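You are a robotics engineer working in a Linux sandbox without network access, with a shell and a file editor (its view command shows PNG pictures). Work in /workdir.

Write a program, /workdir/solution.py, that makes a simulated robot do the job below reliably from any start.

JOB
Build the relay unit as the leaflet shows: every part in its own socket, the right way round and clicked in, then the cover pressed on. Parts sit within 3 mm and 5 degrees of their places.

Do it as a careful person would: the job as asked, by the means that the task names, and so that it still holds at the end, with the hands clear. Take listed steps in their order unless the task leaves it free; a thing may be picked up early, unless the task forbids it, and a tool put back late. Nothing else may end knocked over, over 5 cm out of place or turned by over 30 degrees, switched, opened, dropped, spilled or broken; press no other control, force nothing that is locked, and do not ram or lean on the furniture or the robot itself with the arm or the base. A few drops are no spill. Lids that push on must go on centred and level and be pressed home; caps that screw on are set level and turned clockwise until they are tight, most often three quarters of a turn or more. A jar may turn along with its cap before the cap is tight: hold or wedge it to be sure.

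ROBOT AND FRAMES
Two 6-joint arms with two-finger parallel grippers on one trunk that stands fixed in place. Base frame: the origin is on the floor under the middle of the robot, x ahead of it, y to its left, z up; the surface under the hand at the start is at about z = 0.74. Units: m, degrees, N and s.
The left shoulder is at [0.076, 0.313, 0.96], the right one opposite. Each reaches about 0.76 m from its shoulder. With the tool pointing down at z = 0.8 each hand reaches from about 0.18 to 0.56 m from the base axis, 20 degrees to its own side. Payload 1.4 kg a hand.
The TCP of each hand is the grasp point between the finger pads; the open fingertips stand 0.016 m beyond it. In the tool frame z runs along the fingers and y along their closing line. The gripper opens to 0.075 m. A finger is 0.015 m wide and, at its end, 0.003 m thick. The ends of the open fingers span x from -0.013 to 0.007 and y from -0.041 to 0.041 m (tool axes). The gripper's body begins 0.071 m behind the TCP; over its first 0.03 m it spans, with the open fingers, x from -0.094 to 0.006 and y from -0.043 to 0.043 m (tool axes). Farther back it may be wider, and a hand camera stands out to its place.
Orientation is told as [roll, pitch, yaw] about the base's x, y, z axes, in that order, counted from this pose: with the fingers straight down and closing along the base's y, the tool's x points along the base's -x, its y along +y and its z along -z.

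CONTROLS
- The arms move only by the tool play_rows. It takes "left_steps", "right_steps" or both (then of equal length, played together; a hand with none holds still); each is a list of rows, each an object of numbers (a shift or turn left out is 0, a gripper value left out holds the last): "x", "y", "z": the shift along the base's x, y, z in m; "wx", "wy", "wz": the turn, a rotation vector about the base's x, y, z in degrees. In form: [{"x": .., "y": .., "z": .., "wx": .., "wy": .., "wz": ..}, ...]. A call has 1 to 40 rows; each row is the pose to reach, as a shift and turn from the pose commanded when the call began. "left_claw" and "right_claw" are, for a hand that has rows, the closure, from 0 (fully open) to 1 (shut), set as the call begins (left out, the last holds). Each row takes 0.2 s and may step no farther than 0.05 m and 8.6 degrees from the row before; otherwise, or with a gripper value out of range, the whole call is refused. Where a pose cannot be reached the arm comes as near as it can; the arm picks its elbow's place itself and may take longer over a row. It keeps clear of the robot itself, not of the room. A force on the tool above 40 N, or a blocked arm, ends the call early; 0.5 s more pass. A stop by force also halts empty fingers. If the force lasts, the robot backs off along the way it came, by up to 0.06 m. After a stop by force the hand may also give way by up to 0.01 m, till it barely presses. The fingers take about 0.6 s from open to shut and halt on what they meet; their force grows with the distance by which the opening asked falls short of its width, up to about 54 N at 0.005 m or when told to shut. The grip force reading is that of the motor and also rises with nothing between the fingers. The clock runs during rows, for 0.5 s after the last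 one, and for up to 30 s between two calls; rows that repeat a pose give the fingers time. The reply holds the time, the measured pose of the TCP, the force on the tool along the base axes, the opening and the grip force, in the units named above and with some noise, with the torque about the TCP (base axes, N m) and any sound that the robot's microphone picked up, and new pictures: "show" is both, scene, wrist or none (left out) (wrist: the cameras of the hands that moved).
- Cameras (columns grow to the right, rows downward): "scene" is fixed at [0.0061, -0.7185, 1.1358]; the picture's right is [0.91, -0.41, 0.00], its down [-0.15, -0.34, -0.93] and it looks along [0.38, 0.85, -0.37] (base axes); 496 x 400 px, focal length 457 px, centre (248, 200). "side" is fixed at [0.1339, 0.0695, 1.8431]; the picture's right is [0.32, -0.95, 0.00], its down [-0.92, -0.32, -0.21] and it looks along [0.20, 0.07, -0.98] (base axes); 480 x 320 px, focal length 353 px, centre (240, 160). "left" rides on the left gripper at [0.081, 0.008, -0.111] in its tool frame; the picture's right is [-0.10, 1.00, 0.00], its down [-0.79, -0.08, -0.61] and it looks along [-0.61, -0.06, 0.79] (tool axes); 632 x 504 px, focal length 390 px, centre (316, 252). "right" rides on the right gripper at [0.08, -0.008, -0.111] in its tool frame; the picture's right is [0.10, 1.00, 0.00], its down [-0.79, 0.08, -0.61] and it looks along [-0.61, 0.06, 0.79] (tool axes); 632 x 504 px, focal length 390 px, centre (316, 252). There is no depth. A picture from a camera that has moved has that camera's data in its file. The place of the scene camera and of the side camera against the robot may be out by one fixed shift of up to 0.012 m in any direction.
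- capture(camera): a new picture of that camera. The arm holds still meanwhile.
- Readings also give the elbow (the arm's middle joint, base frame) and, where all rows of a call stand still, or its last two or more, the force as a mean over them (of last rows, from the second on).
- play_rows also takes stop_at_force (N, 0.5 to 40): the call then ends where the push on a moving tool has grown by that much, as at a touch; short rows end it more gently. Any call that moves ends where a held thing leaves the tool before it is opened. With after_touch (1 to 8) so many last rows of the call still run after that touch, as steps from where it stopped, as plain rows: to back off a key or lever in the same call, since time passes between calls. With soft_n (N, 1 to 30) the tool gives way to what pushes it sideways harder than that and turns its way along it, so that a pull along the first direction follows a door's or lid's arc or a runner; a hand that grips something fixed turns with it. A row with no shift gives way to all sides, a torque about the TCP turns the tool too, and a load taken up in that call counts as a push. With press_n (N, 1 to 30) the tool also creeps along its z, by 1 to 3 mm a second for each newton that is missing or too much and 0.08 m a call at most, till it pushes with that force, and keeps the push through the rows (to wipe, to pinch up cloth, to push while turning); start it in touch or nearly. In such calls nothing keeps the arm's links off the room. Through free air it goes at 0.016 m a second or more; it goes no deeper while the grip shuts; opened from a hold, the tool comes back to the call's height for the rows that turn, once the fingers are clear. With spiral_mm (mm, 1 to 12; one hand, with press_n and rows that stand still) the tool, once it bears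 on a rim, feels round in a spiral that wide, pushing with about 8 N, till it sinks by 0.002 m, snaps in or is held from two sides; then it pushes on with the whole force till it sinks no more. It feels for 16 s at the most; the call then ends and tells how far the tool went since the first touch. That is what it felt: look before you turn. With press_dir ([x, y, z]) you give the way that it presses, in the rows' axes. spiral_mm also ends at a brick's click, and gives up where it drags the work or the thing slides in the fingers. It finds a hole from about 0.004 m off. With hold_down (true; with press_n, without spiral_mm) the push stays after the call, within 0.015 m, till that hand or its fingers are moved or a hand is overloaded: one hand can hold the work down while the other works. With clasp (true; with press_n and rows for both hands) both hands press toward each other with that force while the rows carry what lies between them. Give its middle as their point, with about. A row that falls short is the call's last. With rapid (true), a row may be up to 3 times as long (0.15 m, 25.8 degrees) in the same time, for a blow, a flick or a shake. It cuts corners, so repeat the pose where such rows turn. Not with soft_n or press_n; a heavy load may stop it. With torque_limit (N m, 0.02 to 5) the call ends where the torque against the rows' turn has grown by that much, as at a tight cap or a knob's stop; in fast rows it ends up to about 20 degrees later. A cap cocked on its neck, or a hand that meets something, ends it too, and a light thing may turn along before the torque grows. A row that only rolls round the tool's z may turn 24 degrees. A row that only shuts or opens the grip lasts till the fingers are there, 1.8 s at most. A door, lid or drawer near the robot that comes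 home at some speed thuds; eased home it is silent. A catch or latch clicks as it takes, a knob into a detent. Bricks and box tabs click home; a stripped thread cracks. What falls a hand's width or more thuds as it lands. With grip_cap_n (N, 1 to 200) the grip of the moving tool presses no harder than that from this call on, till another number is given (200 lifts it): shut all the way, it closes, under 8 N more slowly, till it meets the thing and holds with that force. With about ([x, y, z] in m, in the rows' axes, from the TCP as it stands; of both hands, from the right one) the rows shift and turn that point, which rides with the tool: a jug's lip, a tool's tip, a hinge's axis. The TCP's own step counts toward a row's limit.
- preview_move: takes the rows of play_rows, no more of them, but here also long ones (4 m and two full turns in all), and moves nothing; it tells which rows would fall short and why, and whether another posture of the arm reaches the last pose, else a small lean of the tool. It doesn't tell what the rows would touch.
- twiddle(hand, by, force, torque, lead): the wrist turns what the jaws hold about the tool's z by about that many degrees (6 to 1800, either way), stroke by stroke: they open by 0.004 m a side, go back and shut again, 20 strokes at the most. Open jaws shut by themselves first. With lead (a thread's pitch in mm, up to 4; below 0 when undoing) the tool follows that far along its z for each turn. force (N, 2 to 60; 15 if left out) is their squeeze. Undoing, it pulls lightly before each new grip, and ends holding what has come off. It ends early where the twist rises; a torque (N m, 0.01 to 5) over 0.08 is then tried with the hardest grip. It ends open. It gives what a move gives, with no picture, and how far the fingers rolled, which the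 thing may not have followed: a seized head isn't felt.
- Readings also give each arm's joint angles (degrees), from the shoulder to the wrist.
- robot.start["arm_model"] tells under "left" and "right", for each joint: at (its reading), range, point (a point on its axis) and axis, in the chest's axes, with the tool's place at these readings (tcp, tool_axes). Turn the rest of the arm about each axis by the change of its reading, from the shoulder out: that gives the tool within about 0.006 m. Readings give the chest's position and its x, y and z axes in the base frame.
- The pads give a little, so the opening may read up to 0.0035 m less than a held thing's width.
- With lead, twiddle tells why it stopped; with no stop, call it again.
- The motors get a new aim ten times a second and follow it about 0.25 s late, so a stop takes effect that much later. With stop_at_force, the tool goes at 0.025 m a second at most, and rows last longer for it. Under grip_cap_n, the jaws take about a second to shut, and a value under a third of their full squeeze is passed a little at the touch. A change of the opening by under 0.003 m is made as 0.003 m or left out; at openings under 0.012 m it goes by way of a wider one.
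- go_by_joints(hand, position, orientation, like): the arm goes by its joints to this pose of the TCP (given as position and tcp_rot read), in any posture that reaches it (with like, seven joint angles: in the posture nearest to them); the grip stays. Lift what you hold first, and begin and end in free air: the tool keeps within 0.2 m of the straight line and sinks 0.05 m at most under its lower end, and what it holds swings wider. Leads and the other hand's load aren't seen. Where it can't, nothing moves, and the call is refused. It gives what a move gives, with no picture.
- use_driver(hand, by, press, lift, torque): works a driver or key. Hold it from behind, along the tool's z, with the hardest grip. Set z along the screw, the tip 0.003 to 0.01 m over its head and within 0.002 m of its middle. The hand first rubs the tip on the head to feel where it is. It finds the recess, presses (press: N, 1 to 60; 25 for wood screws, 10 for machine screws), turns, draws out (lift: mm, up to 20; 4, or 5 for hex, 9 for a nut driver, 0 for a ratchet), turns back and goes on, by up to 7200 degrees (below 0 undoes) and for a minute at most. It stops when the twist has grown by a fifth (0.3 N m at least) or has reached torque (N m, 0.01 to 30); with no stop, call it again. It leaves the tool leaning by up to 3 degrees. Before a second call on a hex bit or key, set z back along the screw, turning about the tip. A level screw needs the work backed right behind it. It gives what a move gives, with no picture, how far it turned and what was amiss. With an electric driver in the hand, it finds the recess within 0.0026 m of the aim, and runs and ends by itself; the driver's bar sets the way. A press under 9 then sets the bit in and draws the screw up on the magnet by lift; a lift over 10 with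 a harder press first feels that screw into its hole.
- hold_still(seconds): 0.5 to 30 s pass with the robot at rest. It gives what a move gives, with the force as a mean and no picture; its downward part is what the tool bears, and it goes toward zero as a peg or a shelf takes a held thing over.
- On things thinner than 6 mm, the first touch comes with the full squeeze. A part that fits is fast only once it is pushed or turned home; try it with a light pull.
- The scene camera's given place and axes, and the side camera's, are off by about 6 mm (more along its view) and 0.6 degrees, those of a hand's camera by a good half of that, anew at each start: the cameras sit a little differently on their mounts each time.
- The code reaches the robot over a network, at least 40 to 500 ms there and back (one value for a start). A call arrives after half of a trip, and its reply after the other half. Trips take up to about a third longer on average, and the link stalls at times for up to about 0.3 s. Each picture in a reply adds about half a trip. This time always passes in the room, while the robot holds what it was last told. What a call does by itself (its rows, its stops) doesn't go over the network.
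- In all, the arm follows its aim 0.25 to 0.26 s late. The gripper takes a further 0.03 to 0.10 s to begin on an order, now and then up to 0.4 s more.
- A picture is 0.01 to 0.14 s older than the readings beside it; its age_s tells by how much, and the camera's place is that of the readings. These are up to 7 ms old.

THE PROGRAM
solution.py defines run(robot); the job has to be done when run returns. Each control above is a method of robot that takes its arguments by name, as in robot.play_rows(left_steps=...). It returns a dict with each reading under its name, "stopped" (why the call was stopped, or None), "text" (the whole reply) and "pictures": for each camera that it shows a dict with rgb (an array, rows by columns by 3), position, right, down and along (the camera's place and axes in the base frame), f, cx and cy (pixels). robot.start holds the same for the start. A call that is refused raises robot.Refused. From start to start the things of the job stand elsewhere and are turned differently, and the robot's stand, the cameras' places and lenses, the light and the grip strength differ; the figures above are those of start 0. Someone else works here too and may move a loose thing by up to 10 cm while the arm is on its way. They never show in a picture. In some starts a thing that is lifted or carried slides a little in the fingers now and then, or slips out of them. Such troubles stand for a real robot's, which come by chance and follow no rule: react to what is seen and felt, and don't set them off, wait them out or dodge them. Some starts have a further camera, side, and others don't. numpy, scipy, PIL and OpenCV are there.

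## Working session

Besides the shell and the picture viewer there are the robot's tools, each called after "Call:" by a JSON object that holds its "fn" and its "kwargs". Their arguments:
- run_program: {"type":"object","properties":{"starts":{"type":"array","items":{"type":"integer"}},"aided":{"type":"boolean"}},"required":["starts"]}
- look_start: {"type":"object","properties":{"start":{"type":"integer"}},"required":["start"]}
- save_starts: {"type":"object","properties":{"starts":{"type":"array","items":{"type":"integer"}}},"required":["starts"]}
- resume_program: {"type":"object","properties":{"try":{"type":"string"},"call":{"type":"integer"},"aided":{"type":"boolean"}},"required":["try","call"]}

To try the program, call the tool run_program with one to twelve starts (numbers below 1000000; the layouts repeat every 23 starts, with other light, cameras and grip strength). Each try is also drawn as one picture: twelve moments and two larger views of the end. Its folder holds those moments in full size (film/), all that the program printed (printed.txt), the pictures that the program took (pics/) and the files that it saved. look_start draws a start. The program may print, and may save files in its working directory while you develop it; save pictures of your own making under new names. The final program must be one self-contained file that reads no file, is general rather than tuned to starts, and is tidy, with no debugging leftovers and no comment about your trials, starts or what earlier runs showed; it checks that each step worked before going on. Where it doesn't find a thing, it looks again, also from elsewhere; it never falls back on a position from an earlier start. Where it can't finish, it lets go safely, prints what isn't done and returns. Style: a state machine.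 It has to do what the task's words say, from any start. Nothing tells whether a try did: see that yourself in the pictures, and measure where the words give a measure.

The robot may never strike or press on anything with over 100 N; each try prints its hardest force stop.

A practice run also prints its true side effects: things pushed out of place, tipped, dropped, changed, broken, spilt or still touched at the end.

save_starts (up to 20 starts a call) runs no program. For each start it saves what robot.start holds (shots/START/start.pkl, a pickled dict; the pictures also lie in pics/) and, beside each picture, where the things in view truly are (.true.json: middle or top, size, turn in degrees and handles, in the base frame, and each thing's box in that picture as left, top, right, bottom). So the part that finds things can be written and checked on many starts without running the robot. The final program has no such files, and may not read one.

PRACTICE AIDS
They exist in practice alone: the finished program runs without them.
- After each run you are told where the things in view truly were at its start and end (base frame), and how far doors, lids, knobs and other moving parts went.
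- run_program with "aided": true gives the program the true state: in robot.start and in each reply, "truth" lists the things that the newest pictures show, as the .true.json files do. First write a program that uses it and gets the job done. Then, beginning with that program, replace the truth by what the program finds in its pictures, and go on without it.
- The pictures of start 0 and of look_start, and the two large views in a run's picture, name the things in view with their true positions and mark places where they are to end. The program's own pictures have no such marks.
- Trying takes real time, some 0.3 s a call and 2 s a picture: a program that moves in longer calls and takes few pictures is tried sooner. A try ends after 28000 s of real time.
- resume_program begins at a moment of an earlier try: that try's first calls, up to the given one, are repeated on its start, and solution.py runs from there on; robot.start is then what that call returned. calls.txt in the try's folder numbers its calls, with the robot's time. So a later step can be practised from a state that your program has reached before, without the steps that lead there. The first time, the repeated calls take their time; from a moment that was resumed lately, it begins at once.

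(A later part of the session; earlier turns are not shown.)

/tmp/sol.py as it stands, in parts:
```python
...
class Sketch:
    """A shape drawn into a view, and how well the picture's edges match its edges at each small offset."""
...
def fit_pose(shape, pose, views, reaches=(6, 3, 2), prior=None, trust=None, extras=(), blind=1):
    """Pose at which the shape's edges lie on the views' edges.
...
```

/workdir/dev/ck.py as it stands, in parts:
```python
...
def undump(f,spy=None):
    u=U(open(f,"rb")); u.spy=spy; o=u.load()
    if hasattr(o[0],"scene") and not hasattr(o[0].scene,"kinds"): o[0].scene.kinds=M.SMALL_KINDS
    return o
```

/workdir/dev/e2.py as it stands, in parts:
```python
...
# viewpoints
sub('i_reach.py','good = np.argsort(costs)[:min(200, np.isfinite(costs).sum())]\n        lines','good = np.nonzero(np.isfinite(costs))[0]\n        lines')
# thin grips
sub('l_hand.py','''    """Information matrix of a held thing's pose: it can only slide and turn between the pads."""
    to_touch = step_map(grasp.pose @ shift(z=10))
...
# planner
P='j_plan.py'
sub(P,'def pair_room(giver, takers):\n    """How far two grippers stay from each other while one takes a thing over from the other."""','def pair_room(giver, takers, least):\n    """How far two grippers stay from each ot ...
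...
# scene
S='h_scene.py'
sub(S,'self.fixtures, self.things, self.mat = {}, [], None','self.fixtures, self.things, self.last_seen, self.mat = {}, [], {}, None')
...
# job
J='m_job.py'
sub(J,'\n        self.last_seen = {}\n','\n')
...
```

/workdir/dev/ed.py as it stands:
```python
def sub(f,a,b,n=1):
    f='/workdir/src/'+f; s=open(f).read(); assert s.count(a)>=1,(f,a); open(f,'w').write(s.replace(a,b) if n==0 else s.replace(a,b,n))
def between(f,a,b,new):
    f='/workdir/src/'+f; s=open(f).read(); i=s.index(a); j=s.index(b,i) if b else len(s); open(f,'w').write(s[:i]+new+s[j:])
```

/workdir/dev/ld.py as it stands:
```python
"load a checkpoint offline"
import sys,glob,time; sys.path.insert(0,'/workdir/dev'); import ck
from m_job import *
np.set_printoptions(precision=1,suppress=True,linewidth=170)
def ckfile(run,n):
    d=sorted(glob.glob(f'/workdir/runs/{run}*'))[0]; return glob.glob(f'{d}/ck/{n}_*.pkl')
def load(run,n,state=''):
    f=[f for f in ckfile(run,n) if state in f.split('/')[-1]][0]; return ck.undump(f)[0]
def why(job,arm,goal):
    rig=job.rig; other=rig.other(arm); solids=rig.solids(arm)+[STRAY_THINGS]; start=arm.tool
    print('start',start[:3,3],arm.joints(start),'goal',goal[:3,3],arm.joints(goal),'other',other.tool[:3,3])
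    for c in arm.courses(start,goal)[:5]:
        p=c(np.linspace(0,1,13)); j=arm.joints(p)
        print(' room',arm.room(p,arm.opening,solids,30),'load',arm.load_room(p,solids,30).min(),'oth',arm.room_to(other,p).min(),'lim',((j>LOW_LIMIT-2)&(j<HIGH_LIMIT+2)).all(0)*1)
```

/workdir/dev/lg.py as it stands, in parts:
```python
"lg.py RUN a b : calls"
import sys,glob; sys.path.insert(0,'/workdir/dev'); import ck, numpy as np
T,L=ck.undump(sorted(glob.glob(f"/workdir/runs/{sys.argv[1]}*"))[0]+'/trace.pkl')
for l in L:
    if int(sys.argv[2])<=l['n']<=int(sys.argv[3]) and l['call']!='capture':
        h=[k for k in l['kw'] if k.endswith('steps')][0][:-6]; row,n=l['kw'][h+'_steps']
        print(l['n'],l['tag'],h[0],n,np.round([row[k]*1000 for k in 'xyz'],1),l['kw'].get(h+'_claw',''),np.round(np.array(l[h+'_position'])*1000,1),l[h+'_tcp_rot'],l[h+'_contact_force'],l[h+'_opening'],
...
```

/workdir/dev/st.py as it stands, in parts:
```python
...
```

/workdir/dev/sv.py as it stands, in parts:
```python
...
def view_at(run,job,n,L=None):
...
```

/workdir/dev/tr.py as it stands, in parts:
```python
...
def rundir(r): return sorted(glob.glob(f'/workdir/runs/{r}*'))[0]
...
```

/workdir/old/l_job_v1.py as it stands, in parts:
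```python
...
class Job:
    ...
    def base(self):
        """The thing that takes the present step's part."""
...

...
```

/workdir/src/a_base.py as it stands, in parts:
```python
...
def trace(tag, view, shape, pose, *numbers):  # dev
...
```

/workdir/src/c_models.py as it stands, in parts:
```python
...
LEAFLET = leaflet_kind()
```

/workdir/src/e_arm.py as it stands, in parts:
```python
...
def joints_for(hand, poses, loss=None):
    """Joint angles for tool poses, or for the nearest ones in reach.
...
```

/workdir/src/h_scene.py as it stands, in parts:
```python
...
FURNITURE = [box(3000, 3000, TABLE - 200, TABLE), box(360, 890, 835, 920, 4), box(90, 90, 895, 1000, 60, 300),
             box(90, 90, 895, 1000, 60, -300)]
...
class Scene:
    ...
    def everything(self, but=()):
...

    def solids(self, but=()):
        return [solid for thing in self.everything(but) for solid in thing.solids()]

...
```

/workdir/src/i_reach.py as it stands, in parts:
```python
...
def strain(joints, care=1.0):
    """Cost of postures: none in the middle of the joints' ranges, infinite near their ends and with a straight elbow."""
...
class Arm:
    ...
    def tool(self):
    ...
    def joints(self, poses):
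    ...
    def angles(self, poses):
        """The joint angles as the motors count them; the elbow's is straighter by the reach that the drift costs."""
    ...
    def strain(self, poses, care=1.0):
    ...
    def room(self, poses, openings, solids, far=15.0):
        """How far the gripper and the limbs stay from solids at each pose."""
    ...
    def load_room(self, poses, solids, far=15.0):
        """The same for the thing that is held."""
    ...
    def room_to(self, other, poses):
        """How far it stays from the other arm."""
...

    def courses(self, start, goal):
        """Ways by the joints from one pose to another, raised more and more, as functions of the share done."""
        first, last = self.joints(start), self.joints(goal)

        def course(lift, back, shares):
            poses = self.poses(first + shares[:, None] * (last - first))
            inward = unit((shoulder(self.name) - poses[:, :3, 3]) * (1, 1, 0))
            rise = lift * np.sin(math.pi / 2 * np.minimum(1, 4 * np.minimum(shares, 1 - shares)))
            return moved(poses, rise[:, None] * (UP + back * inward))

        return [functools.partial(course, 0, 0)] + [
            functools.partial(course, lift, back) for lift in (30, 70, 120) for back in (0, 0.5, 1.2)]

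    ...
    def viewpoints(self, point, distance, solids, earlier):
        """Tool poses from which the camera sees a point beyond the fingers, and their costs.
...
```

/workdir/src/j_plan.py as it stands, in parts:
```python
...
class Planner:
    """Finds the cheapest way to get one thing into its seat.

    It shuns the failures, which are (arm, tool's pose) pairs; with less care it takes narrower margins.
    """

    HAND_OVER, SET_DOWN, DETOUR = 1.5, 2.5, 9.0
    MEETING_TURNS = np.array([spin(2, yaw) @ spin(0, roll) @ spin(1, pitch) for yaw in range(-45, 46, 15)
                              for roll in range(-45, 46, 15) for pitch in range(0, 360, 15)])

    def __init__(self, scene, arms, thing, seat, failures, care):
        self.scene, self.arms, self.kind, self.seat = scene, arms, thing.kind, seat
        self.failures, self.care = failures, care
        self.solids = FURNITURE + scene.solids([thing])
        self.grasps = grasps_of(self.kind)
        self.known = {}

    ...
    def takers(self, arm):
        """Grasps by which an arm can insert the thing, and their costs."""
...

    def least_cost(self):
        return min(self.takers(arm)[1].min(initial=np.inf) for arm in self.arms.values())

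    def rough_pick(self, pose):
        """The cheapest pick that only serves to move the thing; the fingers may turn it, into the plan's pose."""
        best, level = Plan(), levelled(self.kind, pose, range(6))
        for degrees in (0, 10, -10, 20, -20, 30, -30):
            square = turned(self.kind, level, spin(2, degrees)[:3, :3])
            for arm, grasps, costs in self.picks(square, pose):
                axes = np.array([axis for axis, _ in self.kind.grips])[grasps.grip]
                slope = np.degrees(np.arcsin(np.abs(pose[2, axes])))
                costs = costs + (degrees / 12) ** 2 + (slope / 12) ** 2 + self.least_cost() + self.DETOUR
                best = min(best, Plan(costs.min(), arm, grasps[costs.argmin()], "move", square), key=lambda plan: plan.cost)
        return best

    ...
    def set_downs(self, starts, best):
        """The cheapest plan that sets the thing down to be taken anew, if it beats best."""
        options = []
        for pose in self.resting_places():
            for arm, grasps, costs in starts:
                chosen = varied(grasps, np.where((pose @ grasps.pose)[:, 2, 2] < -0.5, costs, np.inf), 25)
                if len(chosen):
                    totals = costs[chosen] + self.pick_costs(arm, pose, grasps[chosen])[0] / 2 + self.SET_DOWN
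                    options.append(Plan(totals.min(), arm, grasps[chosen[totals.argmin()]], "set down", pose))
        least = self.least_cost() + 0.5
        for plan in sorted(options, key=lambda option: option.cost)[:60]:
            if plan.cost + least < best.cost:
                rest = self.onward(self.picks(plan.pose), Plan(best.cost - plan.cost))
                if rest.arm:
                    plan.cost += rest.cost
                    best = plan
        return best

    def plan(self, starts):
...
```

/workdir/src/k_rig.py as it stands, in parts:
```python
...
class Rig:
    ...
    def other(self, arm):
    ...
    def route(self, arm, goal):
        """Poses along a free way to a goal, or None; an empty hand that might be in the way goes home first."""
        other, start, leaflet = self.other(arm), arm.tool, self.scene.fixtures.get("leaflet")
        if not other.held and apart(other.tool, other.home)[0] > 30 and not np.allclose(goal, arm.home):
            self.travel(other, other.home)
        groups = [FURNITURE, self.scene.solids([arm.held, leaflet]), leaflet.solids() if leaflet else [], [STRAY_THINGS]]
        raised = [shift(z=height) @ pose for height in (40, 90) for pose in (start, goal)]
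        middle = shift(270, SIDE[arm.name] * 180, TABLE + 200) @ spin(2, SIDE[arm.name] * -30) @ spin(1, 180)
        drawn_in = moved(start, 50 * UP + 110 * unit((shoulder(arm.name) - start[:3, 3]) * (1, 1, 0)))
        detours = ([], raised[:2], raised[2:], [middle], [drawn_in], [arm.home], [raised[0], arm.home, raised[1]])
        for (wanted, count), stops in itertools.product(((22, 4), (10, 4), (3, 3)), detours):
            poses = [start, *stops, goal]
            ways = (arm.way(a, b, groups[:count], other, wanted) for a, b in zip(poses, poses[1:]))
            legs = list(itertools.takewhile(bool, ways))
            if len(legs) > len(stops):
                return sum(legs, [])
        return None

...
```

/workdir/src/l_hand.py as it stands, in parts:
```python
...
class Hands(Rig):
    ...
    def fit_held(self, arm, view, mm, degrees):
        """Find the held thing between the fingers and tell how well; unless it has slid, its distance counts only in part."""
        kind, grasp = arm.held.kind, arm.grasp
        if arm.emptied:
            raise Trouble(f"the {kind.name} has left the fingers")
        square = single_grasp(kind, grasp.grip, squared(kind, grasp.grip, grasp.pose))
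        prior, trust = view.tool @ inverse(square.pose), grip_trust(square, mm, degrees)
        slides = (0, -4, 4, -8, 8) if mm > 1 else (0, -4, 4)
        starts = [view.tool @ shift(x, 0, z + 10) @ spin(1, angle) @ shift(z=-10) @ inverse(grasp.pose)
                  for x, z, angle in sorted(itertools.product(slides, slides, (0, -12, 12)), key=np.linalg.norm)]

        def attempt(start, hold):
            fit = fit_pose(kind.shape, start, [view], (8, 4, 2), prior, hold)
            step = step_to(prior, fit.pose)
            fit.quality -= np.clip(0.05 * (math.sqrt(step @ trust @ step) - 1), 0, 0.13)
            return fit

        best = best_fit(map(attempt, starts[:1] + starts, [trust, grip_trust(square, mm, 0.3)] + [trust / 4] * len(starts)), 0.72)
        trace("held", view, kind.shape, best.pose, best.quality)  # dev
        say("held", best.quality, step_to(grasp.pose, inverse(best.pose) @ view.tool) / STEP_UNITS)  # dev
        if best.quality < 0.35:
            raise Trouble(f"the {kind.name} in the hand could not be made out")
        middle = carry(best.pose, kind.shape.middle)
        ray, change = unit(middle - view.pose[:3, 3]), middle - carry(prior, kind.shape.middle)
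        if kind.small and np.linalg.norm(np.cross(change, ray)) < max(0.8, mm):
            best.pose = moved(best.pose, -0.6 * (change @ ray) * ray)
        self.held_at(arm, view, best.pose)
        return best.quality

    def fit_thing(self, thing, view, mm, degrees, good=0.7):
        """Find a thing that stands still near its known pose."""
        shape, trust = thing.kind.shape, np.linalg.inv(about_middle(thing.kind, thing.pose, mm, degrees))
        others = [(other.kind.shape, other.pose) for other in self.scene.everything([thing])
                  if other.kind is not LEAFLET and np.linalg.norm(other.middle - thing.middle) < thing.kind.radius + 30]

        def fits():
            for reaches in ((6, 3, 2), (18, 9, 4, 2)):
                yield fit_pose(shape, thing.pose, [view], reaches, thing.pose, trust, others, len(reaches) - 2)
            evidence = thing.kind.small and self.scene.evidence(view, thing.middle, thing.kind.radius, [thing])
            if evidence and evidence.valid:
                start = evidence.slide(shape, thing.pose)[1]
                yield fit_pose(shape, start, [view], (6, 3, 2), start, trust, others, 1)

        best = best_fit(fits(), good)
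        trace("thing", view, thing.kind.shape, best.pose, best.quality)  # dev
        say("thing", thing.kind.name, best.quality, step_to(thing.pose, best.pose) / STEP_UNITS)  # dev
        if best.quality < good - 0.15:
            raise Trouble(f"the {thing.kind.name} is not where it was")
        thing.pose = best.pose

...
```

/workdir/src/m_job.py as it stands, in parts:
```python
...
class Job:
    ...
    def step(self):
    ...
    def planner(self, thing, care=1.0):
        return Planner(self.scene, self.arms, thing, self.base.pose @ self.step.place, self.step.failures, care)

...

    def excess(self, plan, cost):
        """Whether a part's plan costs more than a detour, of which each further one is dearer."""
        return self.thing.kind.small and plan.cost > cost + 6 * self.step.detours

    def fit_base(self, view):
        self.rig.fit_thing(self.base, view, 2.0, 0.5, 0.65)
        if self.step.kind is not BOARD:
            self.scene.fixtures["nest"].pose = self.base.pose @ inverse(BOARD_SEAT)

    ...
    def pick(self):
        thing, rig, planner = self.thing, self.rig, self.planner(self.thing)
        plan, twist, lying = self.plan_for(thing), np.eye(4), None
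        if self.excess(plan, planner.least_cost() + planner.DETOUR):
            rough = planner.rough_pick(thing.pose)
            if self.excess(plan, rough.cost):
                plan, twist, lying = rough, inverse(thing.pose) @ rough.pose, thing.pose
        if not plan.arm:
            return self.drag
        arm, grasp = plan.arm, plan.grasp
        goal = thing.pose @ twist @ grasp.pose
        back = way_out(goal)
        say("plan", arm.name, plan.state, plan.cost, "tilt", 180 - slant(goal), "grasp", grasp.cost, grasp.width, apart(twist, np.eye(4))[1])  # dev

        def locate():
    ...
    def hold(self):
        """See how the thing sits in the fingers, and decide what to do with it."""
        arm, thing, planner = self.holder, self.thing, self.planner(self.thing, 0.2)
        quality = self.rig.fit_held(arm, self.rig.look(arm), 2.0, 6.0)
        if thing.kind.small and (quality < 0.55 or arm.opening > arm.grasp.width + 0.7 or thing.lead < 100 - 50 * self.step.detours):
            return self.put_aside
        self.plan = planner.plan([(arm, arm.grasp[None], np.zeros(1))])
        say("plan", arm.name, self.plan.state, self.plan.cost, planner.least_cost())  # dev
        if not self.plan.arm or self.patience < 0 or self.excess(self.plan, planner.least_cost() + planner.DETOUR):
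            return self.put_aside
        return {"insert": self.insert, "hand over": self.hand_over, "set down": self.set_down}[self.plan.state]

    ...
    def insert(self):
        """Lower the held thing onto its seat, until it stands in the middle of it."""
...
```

View /workdir/view/a.png

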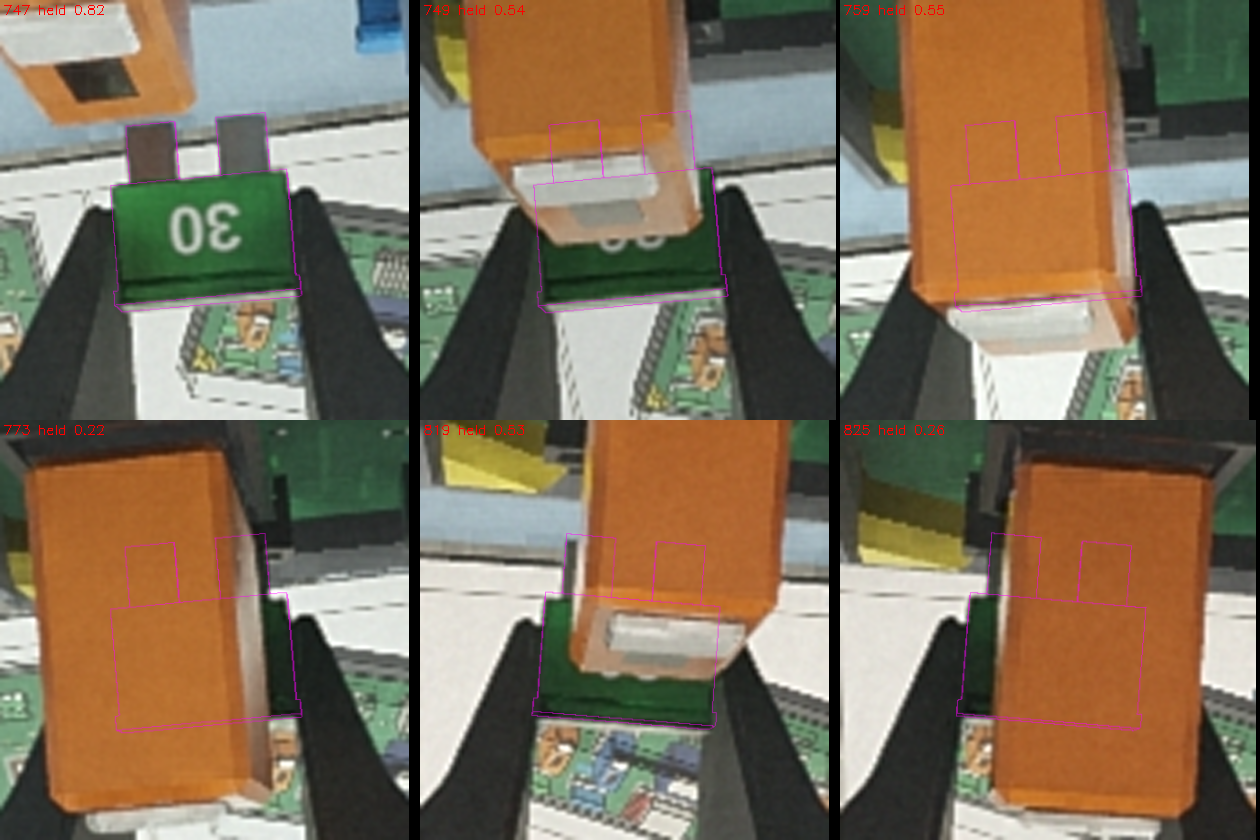

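```bash
cd /workdir; cat src/d_fit.py
```

```text
from c_models import *

# ----------------------------------------------------------------------------- pictures and pose fitting


class View:
    """A picture with its camera's pose, and the things that stand in the way as (shape, pose) in the camera's frame."""

    def __init__(self, picture, pose):
        self.rgb = picture["rgb"]
        self.smooth = cv2.GaussianBlur(self.rgb.astype(np.float32), (0, 0), 0.6)
        self.focal = picture["f"]
        self.centre = np.array([picture["cx"], picture["cy"]]) - 0.5
        self.size = np.array(self.rgb.shape[1::-1])
        self.pose = pose
        self.blockers = []
        self.gain = np.ones(3)
        self.smaller = {}

    def shrunk(self, times):
        """The same view with so many times fewer rows and columns."""
        if times == 1:
            return self
        if times not in self.smaller:
            width, height = self.size // times
            rgb = cv2.resize(self.rgb[:height * times, :width * times], (width, height), interpolation=cv2.INTER_AREA)
            cx, cy = (self.centre + 0.5) / times
            self.smaller[times] = View({"rgb": rgb, "f": self.focal / times, "cx": cx, "cy": cy}, None)
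        small = self.smaller[times]
        small.pose, small.blockers, small.gain = self.pose, self.blockers, self.gain
        return small

    def flatten(self, local):
        return local[..., :2] / np.maximum(local[..., 2:], 1.0) * self.focal + self.centre

    def project(self, points):
        return self.flatten(carry(inverse(self.pose), points))

    def rays(self, pixels):
        flat = (np.asarray(pixels, float) - self.centre) / self.focal
        return np.concatenate([flat, np.ones(flat.shape[:-1] + (1,))], -1) @ self.pose[:3, :3].T

    def ground(self, pixels, height):
        """Where the rays of these pixels meet a level plane."""
        rays = self.rays(pixels)
        return self.pose[:3, 3] + rays * (height - self.pose[2, 3]) / np.minimum(rays[..., 2:], -1e-3)

    def free(self):
        """Mask of the pixels that no blocker covers."""
        small = self.shrunk(4)
        mask = cv2.erode((small.draw(self.blockers, (0, 0, *small.size), 1) < 0).astype(np.uint8), None)
        return cv2.resize(mask, self.size.tolist(), interpolation=cv2.INTER_NEAREST)

    def window(self, shape, local, margin):
        """Left, top, right and bottom of the part of the picture round a shape, or None."""
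        points = carry(local, shape.points)
        pixels = self.flatten(points[points[:, 2] > 20])
        if len(pixels) == 0:
            return None
        low = np.maximum(np.floor(pixels.min(0) - margin), 0).astype(int)
        high = np.minimum(np.ceil(pixels.max(0) + margin), self.size).astype(int)
        return (*low, *high) if (high - low > 8).all() else None

    def draw(self, things, window, fine):
        """Number of the nearest face at each of fine x fine points a pixel (-1: none), for (shape, pose) pairs."""
        left, top, right, bottom = window
        width, height = (right - left) * fine, (bottom - top) * fine
        faces, nearness = np.full((height, width), -1, np.int16), np.zeros((height, width), np.float32)
        columns, rows = np.arange(width, dtype=np.float32), np.arange(height, dtype=np.float32)
        middle, focal = (self.centre - (left, top) + 0.5) * fine - 0.5, self.focal * fine
        first = 0
        for shape, local in things:
            corners, normals = carry(local, shape.corners), shape.normals @ local[:3, :3].T
            offsets = (corners[:, 0] * normals).sum(1)
            flat = corners[..., :2] / np.maximum(corners[..., 2:], 1.0) * focal + middle
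            low = np.maximum(np.ceil(flat.min(1)), 0).astype(int)
            high = np.minimum(np.floor(flat.max(1)) + 1, (width, height)).astype(int)
            shown = np.nonzero((offsets < -1e-6) & (corners[..., 2].min(1) > 10) & (high > low).all(1))[0]
            flat, planes = flat[shown], normals[shown] / offsets[shown, None] / (focal, focal, 1)
            planes[:, 2] -= planes[:, :2] @ middle
            sides = np.roll(flat, -1, 1) - flat
            slopes = sides[..., 0] / np.where(np.abs(sides[..., 1]) < 1e-6, 1, sides[..., 1])
            starts = flat[..., 0] - slopes * flat[..., 1]
            lefts = np.where(sides[..., 1] > 1e-6, starts, -1e12)
            rights = np.where(sides[..., 1] < -1e-6, starts, 1e12)
            for k, (i, (x0, y0), (x1, y1), (a, b, c)) in enumerate(
                    zip(shown.tolist(), low[shown].tolist(), high[shown].tolist(), planes.tolist())):
                x, y = columns[x0:x1], rows[y0:y1, None]
                run = y * slopes[k]
                near = a * x + (b * y + c)
                seen = (x >= (run + lefts[k]).max(1, keepdims=True).astype(np.float32))
                seen &= x <= (run + rights[k]).min(1, keepdims=True).astype(np.float32)
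                seen &= near > nearness[y0:y1, x0:x1]
                np.copyto(nearness[y0:y1, x0:x1], near, where=seen)
                np.copyto(faces[y0:y1, x0:x1], first + i, where=seen)
            first += len(shape.corners)
        return faces


def sample(image, x, y):
    return cv2.remap(image, x.astype(np.float32), y.astype(np.float32), cv2.INTER_LINEAR,
                     borderMode=cv2.BORDER_REPLICATE)


class Sketch:
    """A shape drawn into a view, and how well the picture's edges match its edges at each small offset."""

    HALF = 4
    TAPER = np.exp(-0.5 * (np.arange(-HALF, HALF + 1) / 3.0) ** 2).astype(np.float32)
    NOISE = 150.0
    FLOOR = 0.04

    def __init__(self, view, shape, pose, reach, learn, extras=()):
        self.view, self.shape, self.count = view, shape, 0
        back = inverse(view.pose)
        self.local = back @ pose
        self.window = view.window(shape, self.local, reach + 6)
        if self.window is None:
            return
        left, top, right, bottom = self.window
        self.fine = 3 if (right - left) * (bottom - top) < 30000 else 2 if reach < 5 else 1
        self.things = [(shape, self.local)] + [(other, back @ place) for other, place in extras] + view.blockers
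        self.faces = view.draw(self.things, self.window, self.fine)
        self.real = view.smooth[top:bottom, left:right]
        self.colour_in(learn)
        self.find_edges(reach)
        if self.count:
            self.match(reach)

    def colour_in(self, learn):
        """Colour each group of faces: by its paint or, with learn, as the picture shows it."""
        firsts = np.cumsum([0] + [len(shape.group_paint) for shape, _ in self.things])
        total, self.own = firsts[-1], firsts[1]
        self.group = np.concatenate([shape.group + first for (shape, _), first in zip(self.things, firsts)] + [[total]])
        self.paints = np.array([PAINT[paint] for shape, _ in self.things for paint in shape.group_paint], float)
        rise = np.concatenate([shape.group_normal @ (self.view.pose @ local)[2, :3] for shape, local in self.things])
        palette = self.paints * self.view.gain * (0.66 + 0.34 * np.clip(rise, -0.3, 1))[:, None]
        self.labels = labels = self.group[self.faces[self.fine // 2::self.fine, self.fine // 2::self.fine]].astype(np.int16)
        self.pure = cv2.erode(labels, None) == cv2.dilate(labels, None)
        if learn:
            weights, flat = np.where(self.pure, 1.0, 0.05).ravel(), labels.ravel()
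            sums = np.stack([np.bincount(flat, weights * self.real[..., c].ravel(), total + 1) for c in range(3)], 1)
            palette = (sums[:-1] + 0.1 * palette) / (np.bincount(flat, weights, total + 1)[:-1, None] + 0.1)
        self.palette = palette
        table = np.zeros((total + 1, 4), np.uint8)
        table[:-1] = np.c_[np.clip(palette, 0, 255), np.full(total, 255)]
        drawn = table[self.group].view(np.uint32)[:, 0][self.faces].view(np.uint8).reshape(*self.faces.shape, 4)
        drawn = cv2.resize(drawn, self.real.shape[1::-1], interpolation=cv2.INTER_AREA)
        self.drawn = cv2.GaussianBlur(drawn.astype(np.float32), (0, 0), 0.8)

    def find_edges(self, reach):
        """Pick points along the shape's visible edges."""
        shape, view = self.shape, self.view
        start, end = carry(self.local, shape.edge_from), carry(self.local, shape.edge_to)
        facing = ((shape.normals[shape.edge_face] @ self.local[:3, :3].T) * start).sum(1) < 0
        along = view.flatten(end) - view.flatten(start)
        lengths = np.linalg.norm(along, axis=1) * (facing & (start[:, 2] > 10) & (end[:, 2] > 10))
        self.spacing = float(np.clip(lengths.sum() / 2500, 2.5, 9))
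        counts = np.clip((lengths / self.spacing).astype(int), lengths > 3, 150)
        edge = np.repeat(np.arange(len(counts)), counts)
        index = np.arange(len(edge)) - np.repeat(np.cumsum(counts) - counts, counts)
        share = ((index + 1) / (counts[edge] + 1))[:, None]
        pixels = view.flatten(start[edge] + share * (end - start)[edge])
        normals = unit(along[edge])[:, ::-1] * (-1, 1)
        keep = ((pixels > 4) & (pixels < view.size - 5)).all(1)

        def face_at(offset):
            x, y = ((pixels + offset * normals - self.window[:2] + 0.5) * self.fine).astype(int).T
            return self.faces[np.clip(y, 0, self.faces.shape[0] - 1), np.clip(x, 0, self.faces.shape[1] - 1)]

        gap = 0.15 + 0.7 / self.fine
        inner, outer = face_at(-gap), face_at(gap)
        keep &= (inner == shape.edge_face[edge]) & (self.group[inner] != self.group[outer])
        blocker = len(self.group) - 1 - sum(len(other.corners) for other, _ in view.blockers)
        keep &= face_at(-2.5) < blocker
        kept = np.nonzero(keep)[0]
        twins = shape.edge_name[edge] * 400 + np.where(
            (shape.edge_to - shape.edge_from)[edge] @ (1, 0.37, 0.11) > 0, index, counts[edge] - 1 - index)
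        kept = kept[np.unique(twins[kept], return_index=True)[1]]
        self.edge, self.share, self.count = edge[kept], share[kept], len(kept)
        self.pixels, self.normals = pixels[kept], normals[kept]
        self.points = shape.edge_from[self.edge] + self.share * (shape.edge_to - shape.edge_from)[self.edge]

    def match(self, reach):
        """Compare the drawn and the real colour steps across each edge point, at offsets of half a pixel."""
        half, wide = self.HALF, int(2 * reach)
        self.offsets = np.arange(-wide, wide + 1) * 0.5

        def across(image, origin, steps, lateral):
            spots = (self.pixels - origin + lateral * self.normals[:, ::-1] * (1, -1))[:, None]
            spots = spots + self.normals[:, None] * (np.arange(-steps, steps + 1) * 0.5)[:, None]
            return sample(image, spots[..., 0], spots[..., 1])

        real = sum(across(self.view.smooth, 0, wide + half + 1, side) for side in (-0.7, 0.7)) / 2
        drawn = across(self.drawn, self.window[:2], half + 1, 0)
        open_ends = 255.1 - drawn[:, [0, -1], 3]
        lean = (open_ends[:, 1] / open_ends.sum(1))[:, None, None]
        ground = (1 - lean) * real[:, :2 * wide + 1] + lean * real[:, -2 * wide - 1:]
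        real_step, drawn_step = real[:, 2:] - real[:, :-2], drawn[:, 2:] - drawn[:, :-2]
        colour, cover = drawn_step[..., :3], drawn_step[..., 3] / 255
        windows = sliding_window_view(real_step, 2 * half + 1, axis=1)
        common = np.einsum("ndct,ntc->nd", windows, colour * self.TAPER[:, None])
        common -= (np.einsum("ndct,nt->ndc", windows, cover * self.TAPER) * ground).sum(2)
        real_power = sliding_window_view((real_step ** 2).sum(2), 2 * half + 1, axis=1) @ self.TAPER
        drawn_power = ((colour ** 2).sum(2) @ self.TAPER)[:, None] + (cover ** 2 @ self.TAPER)[:, None] * (ground ** 2).sum(2)
        drawn_power -= 2 * np.einsum("ndc,nc->nd", ground, np.einsum("ntc,nt->nc", colour, cover * self.TAPER))
        drawn_power = np.maximum(drawn_power, 0)
        balance = (4 * real_power * drawn_power / ((real_power + drawn_power) ** 2 + 1)) ** 0.15
        agreement = balance * common / np.sqrt((real_power + self.NOISE) * (drawn_power + self.NOISE))
        self.likeness = np.exp(6 * (agreement - 1))
        self.strength = drawn_power[:, wide] / (drawn_power[:, wide] + 4 * self.NOISE)

    def slopes(self, pose):
        """Offsets of the edge points at another pose, and their derivatives by a step of that pose."""
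        local = inverse(self.view.pose) @ pose
        points = carry(local, self.points)
        offsets = ((self.view.flatten(points) - self.pixels) * self.normals).sum(1)
        pull = np.c_[self.normals, -(self.normals * points[:, :2]).sum(1) / points[:, 2]]
        pull = (pull * self.view.focal / points[:, 2:]) @ local[:3, :3]
        return offsets, np.c_[pull, np.cross(self.points, pull)]

    def pulls(self, offsets, spread):
        """For each edge point: how far off the matching edge lies, and how surely there is one."""
        gaps = self.offsets - offsets[:, None]
        near = np.exp(-0.5 * (gaps / spread) ** 2)
        weights = self.likeness * near
        mass = weights.sum(1) + 1e-12
        return (weights * gaps).sum(1) / mass, mass / (mass + self.FLOOR * 5 * spread)


class Fit:
    """A fitted pose; info is its information matrix, quality the share of the expected edges that was found."""

    def __init__(self, pose, info, quality, sketches):
        self.pose, self.info, self.quality, self.sketches = pose, info, quality, sketches
        self.count = sum(sketch.count for sketch in sketches)


def fit_pose(shape, pose, views, reaches=(6, 3, 2), prior=None, trust=None, extras=(), blind=1):
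    """Pose at which the shape's edges lie on the views' edges.

    Each reach is one pass that looks so many pixels across the edges; the first blind passes use the paints' own
    colours. prior is the pose expected beforehand, trust its information matrix.
    """
    prior = pose if prior is None else prior
    trust = stiffness(30, 20) if trust is None else trust
    info, quality, sketches = np.zeros((6, 6)), 0.0, []
    for number, reach in enumerate(reaches):
        times = math.ceil(reach / 6)
        reach /= times
        sketches = [Sketch(view.shrunk(times), shape, pose, reach, number >= blind, extras) for view in views]
        sketches = [sketch for sketch in sketches if sketch.count >= 8]
        if not sketches:
            return Fit(pose, np.zeros((6, 6)), 0.0, [])
        for spread in np.geomspace(reach * 0.6, max(0.6, reach * 0.15), 9):
            info, push, found, wanted = np.zeros((6, 6)), np.zeros(6), 0.0, 1e-9
            for sketch in sketches:
                offsets, slopes = sketch.slopes(pose)
                gaps, sure = sketch.pulls(offsets, spread)
                weights = sure ** 2 / (0.3 + spread ** 2)
                info += (slopes.T * weights) @ slopes
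                push += slopes.T @ (weights * gaps) * (1 + 0.25 / spread ** 2)
                found += sure @ sketch.strength
                wanted += sketch.strength.sum()
            pose = nudge(pose, np.linalg.solve(info + trust, push + trust @ step_to(pose, prior)))
            quality = found / wanted
    return Fit(pose, info, quality, sketches)
```

```bash
cd /workdir; cat > /tmp/e.py <<'E'
from ed import *
sub('j_plan.py','''    It shuns the failures, which are (arm, tool's pose) pairs; with less care it takes narrower margins.
    """

    HAND_OVER, SET_DOWN, DETOUR = 1.5, 2.5, 9.0
''','''    It shuns the step's failures, and each time the thing was laid down makes the next dearer; with less care it takes
    narrower margins.
    """

    HAND_OVER, SET_DOWN, DETOUR = 1.5, 2.5, 9.0
''')
sub('j_plan.py','''thing, seat, failures, care):''','''thing, seat, step, care):''')
sub('j_plan.py','self.failures, self.care = failures, care','self.failures, self.toll, self.care = step.failures, 6 * step.detours, care')
sub('j_plan.py','''    def least_cost(self):
        return min(self.takers(arm)[1].min(initial=np.inf) for arm in self.arms.values())
''','''    def least_cost(self):
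        return min(self.takers(arm)[1].min(initial=np.inf) for arm in self.arms.values())

    def detour_cost(self):
        """What it costs to put a part aside and begin anew with it."""
        return self.least_cost() + self.DETOUR + self.toll if self.kind.small else np.inf
''')
sub('j_plan.py','+ self.least_cost() + self.DETOUR\n                best','+ self.detour_cost()\n                best')
sub('j_plan.py','[0] / 2 + self.SET_DOWN\n','[0] / 2 + self.SET_DOWN + self.toll\n')
sub('m_job.py','self.base.pose @ self.step.place, self.step.failures, care)','self.base.pose @ self.step.place, self.step, care)')
between('m_job.py','    def excess(','    def fit_base(','')
sub('m_job.py','''        if self.excess(plan, planner.least_cost() + planner.DETOUR):
            rough = planner.rough_pick(thing.pose)
            if self.excess(plan, rough.cost):
''','''        if plan.cost > planner.detour_cost():
            rough = planner.rough_pick(thing.pose)
            if plan.cost > rough.cost:
''')
sub('m_job.py','self.excess(self.plan, planner.least_cost() + planner.DETOUR):','self.plan.cost > planner.detour_cost():')
sub('l_hand.py','''        """Find the held thing between the fingers and tell how well; unless it has slid, its distance counts only in part."""
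''','''        """Find the held thing between the fingers and tell how well; unless it has slid, its distance counts only in part.

        If other things hide most of it, it is taken to sit as it did.
        """
''')
sub('l_hand.py','''        slides = (0, -4, 4, -8, 8)''','''        others = self.scene.shapes_near(arm.held)
        seen, whole = (Sketch(view, kind.shape, prior, 2, False, some).count for some in (others, []))
        if seen < 0.45 * whole:
            say("hidden", seen, whole)  # dev
            return 0.7
        slides = (0, -4, 4, -8, 8)''')
sub('l_hand.py','fit = fit_pose(kind.shape, start, [view], (8, 4, 2), prior, hold)','fit = fit_pose(kind.shape, start, [view], (8, 4, 2), prior, hold, others if seen < 0.8 * whole else [])')
sub('l_hand.py','''        others = [(other.kind.shape, other.pose) for other in self.scene.everything([thing])
                  if other.kind is not LEAFLET and np.linalg.norm(other.middle - thing.middle) < thing.kind.radius + 30]
''','''        others = self.scene.shapes_near(thing)
''')
sub('h_scene.py','''    def solids(self, but=()):
        return [solid for thing''','''    def shapes_near(self, thing):
        """Those that may hide some of a thing."""
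        return [(other.kind.shape, other.pose) for other in self.everything([thing]) if other.kind is not LEAFLET
                and np.linalg.norm(other.middle - thing.middle) < max(thing.kind.radius, other.kind.radius * thing.in_hand) + 30]

    def solids(self, but=()):
        return [solid for thing''')
E
cd dev; PYTHONPATH=. python /tmp/e.py; cd ..; grep -n "radius" src/c_models.py | head; cat > /tmp/a.py <<'E'
import sys; sys.path.insert(0,'/workdir/dev')
from sv import *
for run,ns in (('041_start13',None),):
    T,L=ck.undump(tr.rundir(run)+'/trace.pkl'); del T
    for f in sorted(glob.glob(tr.rundir(run)+'/ck/*_push.pkl'),key=lambda f:int(f.split('/')[-1].split('_')[0])):
        job,_,n=ck.undump(f); arm=job.holder
        v=view_at(run,job,n,L); others=job.scene.shapes_near(arm.held); t0=time.time()
        seen,whole=(Sketch(v, arm.held.kind.shape, arm.held.pose, 2, False, some).count for some in (others, []))
        print(n,arm.held.kind.name,len(others),seen,whole,'%.2f %.2fs'%(seen/whole,time.time()-t0))
E
python /tmp/a.py
```

```text
168:        self.radius = np.linalg.norm(shape.high - shape.low) / 2
169:        self.small = self.radius < 30
60 board 1 1087 1187 0.92 0.03s
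110 orange relay 2 281 281 1.00 0.01s
159 blue relay 2 280 280 1.00 0.01s
222 blue relay 2 385 385 1.00 0.01s
271 orange relay 2 274 274 1.00 0.01s
336 red fuse 2 42 51 0.82 0.01s
424 yellow fuse 2 36 53 0.68 0.01s
499 blue fuse 2 57 67 0.85 0.01s
614 green fuse 2 67 67 1.00 0.01s
664 terminal block 2 169 179 0.94 0.01s
712 terminal block 2 220 220 1.00 0.01s
765 terminal block 2 166 176 0.94 0.01s
814 terminal block 2 214 232 0.92 0.01s
845 heat sink 2 420 445 0.94 0.02s
934 radio module 2 249 272 0.92 0.01s
967 cover 2 304 304 1.00 0.02s
```

Call:
{"fn": "resume_program", "kwargs": {"try": "041_start9", "call": 708, "aided": true}}

```text
start 9: the program ran to its end; ended at 2121 s after 425 calls; force stops 0; side effects: none; picture: runs/043_start9/film.png
truly, at the start (base frame, m): relay board middle [0.36, 0.32, 0.766], turned 175.0 degrees; orange relay middle [0.756, 0.422, 0.746], turned 103.0 degrees; red fuse middle [0.747, -0.31, 0.742], turned 60.0 degrees; terminal block middle [0.357, -0.067, 0.747], turned 33.0 degrees; blue relay middle [0.612, 0.296, 0.754], turned 166.0 degrees; yellow fuse middle [0.396, -0.13, 0.742], turned 127.0 degrees; terminal block middle [0.545, -0.253, 0.755], turned 90.0 degrees; blue relay middle [0.639, 0.219, 0.754], turned -158.0 degrees; blue fuse middle [0.702, -0.244, 0.742], turned 72.0 degrees; terminal block middle [0.673, -0.348, 0.747], turned 169.0 degrees; orange relay middle [0.516, 0.323, 0.751], turned 161.0 degrees; green fuse middle [0.534, -0.173, 0.75], turned -134.0 degrees; terminal block middle [0.521, -0.095, 0.748], turned 170.0 degrees; radio module middle [0.687, 0.337, 0.748], turned -170.0 degrees; heat sink middle [0.362, 0.15, 0.75], turned 163.0 degrees; clear cover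 middle [0.383, -0.301, 0.763], turned -79.0 degrees
truly, at the end (base frame, m): relay board middle [0.533, 0.05, 0.775], turned -90.0 degrees; orange relay middle [0.532, -0.022, 0.781], turned -89.0 degrees; red fuse middle [0.572, 0.122, 0.775], turned -90.0 degrees; terminal block middle [0.491, 0.122, 0.775], turned -90.0 degrees; blue relay middle [0.533, 0.091, 0.78], turned -91.0 degrees; yellow fuse middle [0.572, 0.091, 0.775], turned -90.0 degrees; terminal block middle [0.491, 0.091, 0.775], turned -90.0 degrees; blue relay middle [0.533, 0.009, 0.78], turned -90.0 degrees; blue fuse middle [0.572, 0.009, 0.775], turned 89.0 degrees; terminal block middle [0.491, -0.022, 0.775], turned -90.0 degrees; orange relay middle [0.533, 0.122, 0.78], turned -90.0 degrees; green fuse middle [0.572, -0.022, 0.775], turned 91.0 degrees; terminal block middle [0.491, 0.009, 0.775], turned -91.0 degrees; radio module middle [0.358, 0.133, 0.748], turned 180.0 degrees; heat sink middle [0.492, 0.05, 0.775], turned 89.0 degrees; clear cover middle [0.383, -0.301, 0.763], turned -79.0 degrees
calls 1133 troubles 26 left 2 459s
```

```bash
cd /workdir; python dev/st.py 043 600; grep -n "radio" runs/043_start9/log.txt | head -3; awk '/choose radio/{f=1} f' runs/043_start9/log.txt | grep -v "thing \|close in" | head -50 | cut -c1-170
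```

```text
043_start9 
 green fuse: insp708 pick713 hand726 put_745 sear749 insp751 pick756 hand768 inse796 push812 rele815 
 terminal block: insp818 pick824 hand833 inse852 push868 rele871 insp874 pick879 hand888 inse904 push920 rele923 insp926 pick929 set_938 insp944 pick953 hand965 inse987 push1003 rele1006 insp1009 pick1014 set_1025 insp1031 pick1037 hand1046 inse1071 push1079 rele1082 
 heat sink: insp1085 pick1087 inse1098 push1106 rele1109 
 radio module: insp1112 pick1114 set_1126 insp1132 !left arm was stopped: out of reach! insp1133 !left arm found no free way!
470:[1112] 310s choose radio module
471:[1112] 310s inspect radio module
473:[1114] 312s pick radio module
[1112] 310s choose radio module
[1112] 310s inspect radio module
    first 532.85 0.83 [-0.  0.  1.] [687.3 338.8 748.6]
[1114] 312s pick radio module
    plan left set down 16.47 tilt 45.00 grasp 1.04 20.00 0.00
    down [ 1.1 -1.5  1.6] 0.00
    down [ 0.3 -0.5 -0.4] 0.00
    gripped 18.70 of 20.00 off [ 0.2 -0.5  0.5  0.1 -0.1 -0.1]
[1125] 318s hold radio module
    held 0.83 [-0.1 -0.1 -0.6 -0.2  0.6  0.2]
    plan left set down 11.69 4.65
[1126] 319s set_down radio module
    held 0.83 [ 0.  -0.  -0.2 -0.2 -0.1  0. ]
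[1132] 323s choose radio module
[1132] 323s inspect radio module
TROUBLE 1133 inspect the left arm was stopped: out of reach
[1133] 325s recover radio module
[1133] 325s choose radio module
[1133] 325s inspect radio module
TROUBLE 1133 inspect the left arm found no free way
[1133] 331s recover radio module
[1133] 331s choose radio module
[1133] 331s inspect radio module
TROUBLE 1133 inspect the left arm found no free way
[1133] 336s recover radio module
[1133] 336s choose radio module
[1133] 336s inspect radio module
TROUBLE 1133 inspect the left arm found no free way
[1133] 342s recover radio module
[1133] 342s choose radio module
[1133] 342s inspect radio module
TROUBLE 1133 inspect the left arm found no free way
[1133] 347s recover radio module
[1133] 347s choose radio module
[1133] 347s inspect radio module
TROUBLE 1133 inspect the left arm found no free way
[1133] 353s recover radio module
[1133] 353s choose radio module
[1133] 353s inspect radio module
TROUBLE 1133 inspect the left arm found no free way
[1133] 358s recover radio module
[1133] 358s choose radio module
[1133] 358s inspect radio module
TROUBLE 1133 inspect the left arm found no free way
[1133] 363s recover radio module
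[1133] 363s choose radio module
[1133] 363s inspect radio module
TROUBLE 1133 inspect the left arm found no free way
[1133] 369s recover radio module
[1133] 369s choose radio module
```

```bash
cd /workdir; python dev/lg.py 043_start9 1126 1133 | cut -c1-330; cat > /tmp/a.py <<'E'
import sys; sys.path.insert(0,'/workdir/dev')
from ld import *
job=load('043_start9',1132,'inspect'); arm=job.arms['left']; rig=job.rig
print('before',arm.tool[:3,3],arm.angles(arm.tool),arm.room(arm.tool[None],arm.opening,FURNITURE[1:],60),arm.room_to(job.arms['right'],arm.tool[None]))
job=load('043_start9',1133,'inspect'); arm=job.arms['left']; rig=job.rig
print('after',arm.tool[:3,3],arm.angles(arm.tool),joints_for('left',arm.reading),arm.room(arm.tool[None],arm.opening,FURNITURE[1:],60),job.arms['right'].tool[:3,3])
g=arm.home
for c in arm.courses(arm.tool,g)[:10]:
    p=c(np.linspace(0,1,13)); j=arm.angles(p)
    print(' furn',arm.room(p,arm.opening,FURNITURE,30).round(),'things',arm.room(p,arm.opening,job.scene.solids(),30).round().min(),'lim',((j>LOW_LIMIT+2)&(j<HIGH_LIMIT-2)).all(0)*1)
print(rig.route(arm,g) is None)
E
python /tmp/a.py
```

```text
1127 set_down l 18 [-326.2 -204.2    2.2]  [345.5 130.5 797.1] [-1.5, -43.8, -0.1] [-0.4, 0.5, 0.4] 0.0187 ['stops so far: 1'] 
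1129 set_down l 7 [  0.1  -0.  -21.7]  [346.  130.8 775.4] [-0.9, -43.9, 0.0] [-0.7, -0.2, 1.3] 0.0187 ['stops so far: 1'] 
1130 set_down l 6 [ -0.2  -0.3 -13.9]  [348.8 129.1 765.5] [-1.8, -45.2, 0.6] [-0.8, 0.9, 4.2] 0.0187 ['stops so far: 1'] 
1131 set_down l 1 [0. 0. 0.] 0.5466666666666666 [349.4 129.7 766. ] [-1.8, -45.2, 0.8] [0.7, -0.9, 1.2] 0.0337 ['stops so far: 1'] 
1132 set_down l 6 [-9.5 -0.8 37.4]  [336.9 129.7 798. ] [-1.8, -45.2, 0.7] [2.7, -0.7, -2.3] 0.0337 ['stops so far: 1'] 
1133 inspect l 20 [25.7 -9.1  6. ]  [244.  183.9 867.9] [-2.0, -45.4, 0.9] [-1.2, 0.5, 1.8] 0.0337 ["left hand out of reach, approached as far as the arm can: row 11 (row 11: the arm would meet the robot's body; short by 0.019 m and 0.0 degrees)", 'stops so far: 1'] 
before [339.6 134.  798. ] [-41.1  11.8 149.6 -19.8  26.7 -31.7] [-2] [348.4]
after [247.2 187.9 867.2] [-49.1 -33.2 160.8  17.3  31.5 -39. ] [-49.2 -33.1 161.3  17.2  31.6 -39.2] [-38] [ 281.5 -430.2  951.7]
 furn [-38 -41 -43 -27 -10   6  23  30  30  30  30  30  30] things 30 lim [1 1 1 1 1 1]
 furn [-38 -43 -17   2   9  19  30  30  30  30  30  30  30] things 30 lim [1 1 1 1 1 1]
 furn [-38 -43 -17   2   4   9  23  30  30  30  30  30  30] things 30 lim [1 1 1 1 1 1]
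 furn [-38 -43 -17   0  -4  -6   5  18  24  30  30  30  30] things 30 lim [1 1 1 1 1 1]
 furn [-38 -23  17  14  18  29  30  30  30  30  30  30  30] things 30 lim [1 1 1 1 1 1]
 furn [-38 -23   8   0  -3   5  19  30  30  30  30  30  30] things 30 lim [1 1 1 1 1 1]
 furn [-38 -23  -7 -14 -12   3  18  30  30  30  30  30  30] things 30 lim [1 1 1 1 1 1]
 furn [-38   1  19  21  30  30  30  30  30  30  30  30  30] things 30 lim [1 1 1 1 1 1]
 furn [-38   1   1  19  30  30  30  30  30  30  30  30  30] things 30 lim [1 1 1 1 1 1]
 furn [-38  -3   1  16  22  28  30  30  30  30  30  30  30] things 30 lim [1 1 1 0 1 1]
True
```

```bash
cd /workdir; cat > /tmp/e.py <<'E'
from ed import *
sub('k_rig.py','''        detours = ([], raised[:2], raised[2:], [middle], [drawn_in], [arm.home], [raised[0], arm.home, raised[1]])
''','''        detours = [[], raised[:2], raised[2:], [middle], [drawn_in], [arm.home], [raised[0], arm.home, raised[1]]]
        detours += [[pose, arm.home] for pose in arm.roomy_poses(start, sum(groups, []))]
        rooms = [arm.room(np.array([start, goal, *stops]), arm.opening, sum(groups[:3], []), 3.0) for stops in detours]
        detours = [stops for stops, room in zip(detours, rooms) if room.min() == room[:2].min()]
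''')
sub('i_reach.py','''    def courses(self, start, goal):''','''    def roomy_poses(self, pose, solids):
        """A few poses near a cramped one that have room round them."""
        steps = np.array([(*step, 0, 0) for step in itertools.product((0, -9, 9, -20, 20), repeat=4)])
        poses = self.poses(self.joints(pose) + steps[np.argsort(np.linalg.norm(steps, axis=1), kind="stable")])
        room = np.minimum(self.room(poses, self.opening, solids, 30), self.load_room(poses, solids, 30))
        return poses[(room > 20) & np.isfinite(self.strain(poses))][:15:3]

    def courses(self, start, goal):''')
E
cd dev; PYTHONPATH=. python /tmp/e.py; cd ..; cat > /tmp/a.py <<'E'
import sys; sys.path.insert(0,'/workdir/dev')
from ld import *
for n in (1132,1133):
    job=load('043_start9',n,'inspect'); arm=job.arms['left']; rig=job.rig
    poses,costs=arm.viewpoints(job.thing.middle,170,FURNITURE+job.scene.solids(),())
    for g in (arm.home,poses[costs.argmin()]):
        t0=time.time(); r=rig.route(arm,g)
        print(n,r and len(r),r and arm.room(np.array(r),arm.opening,FURNITURE,30).round(),'%.1f'%(time.time()-t0))
E
python /tmp/a.py
```

```text
1132 None None 1.5
1132 None None 1.5
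1133 None None 2.1
1133 None None 2.1
```

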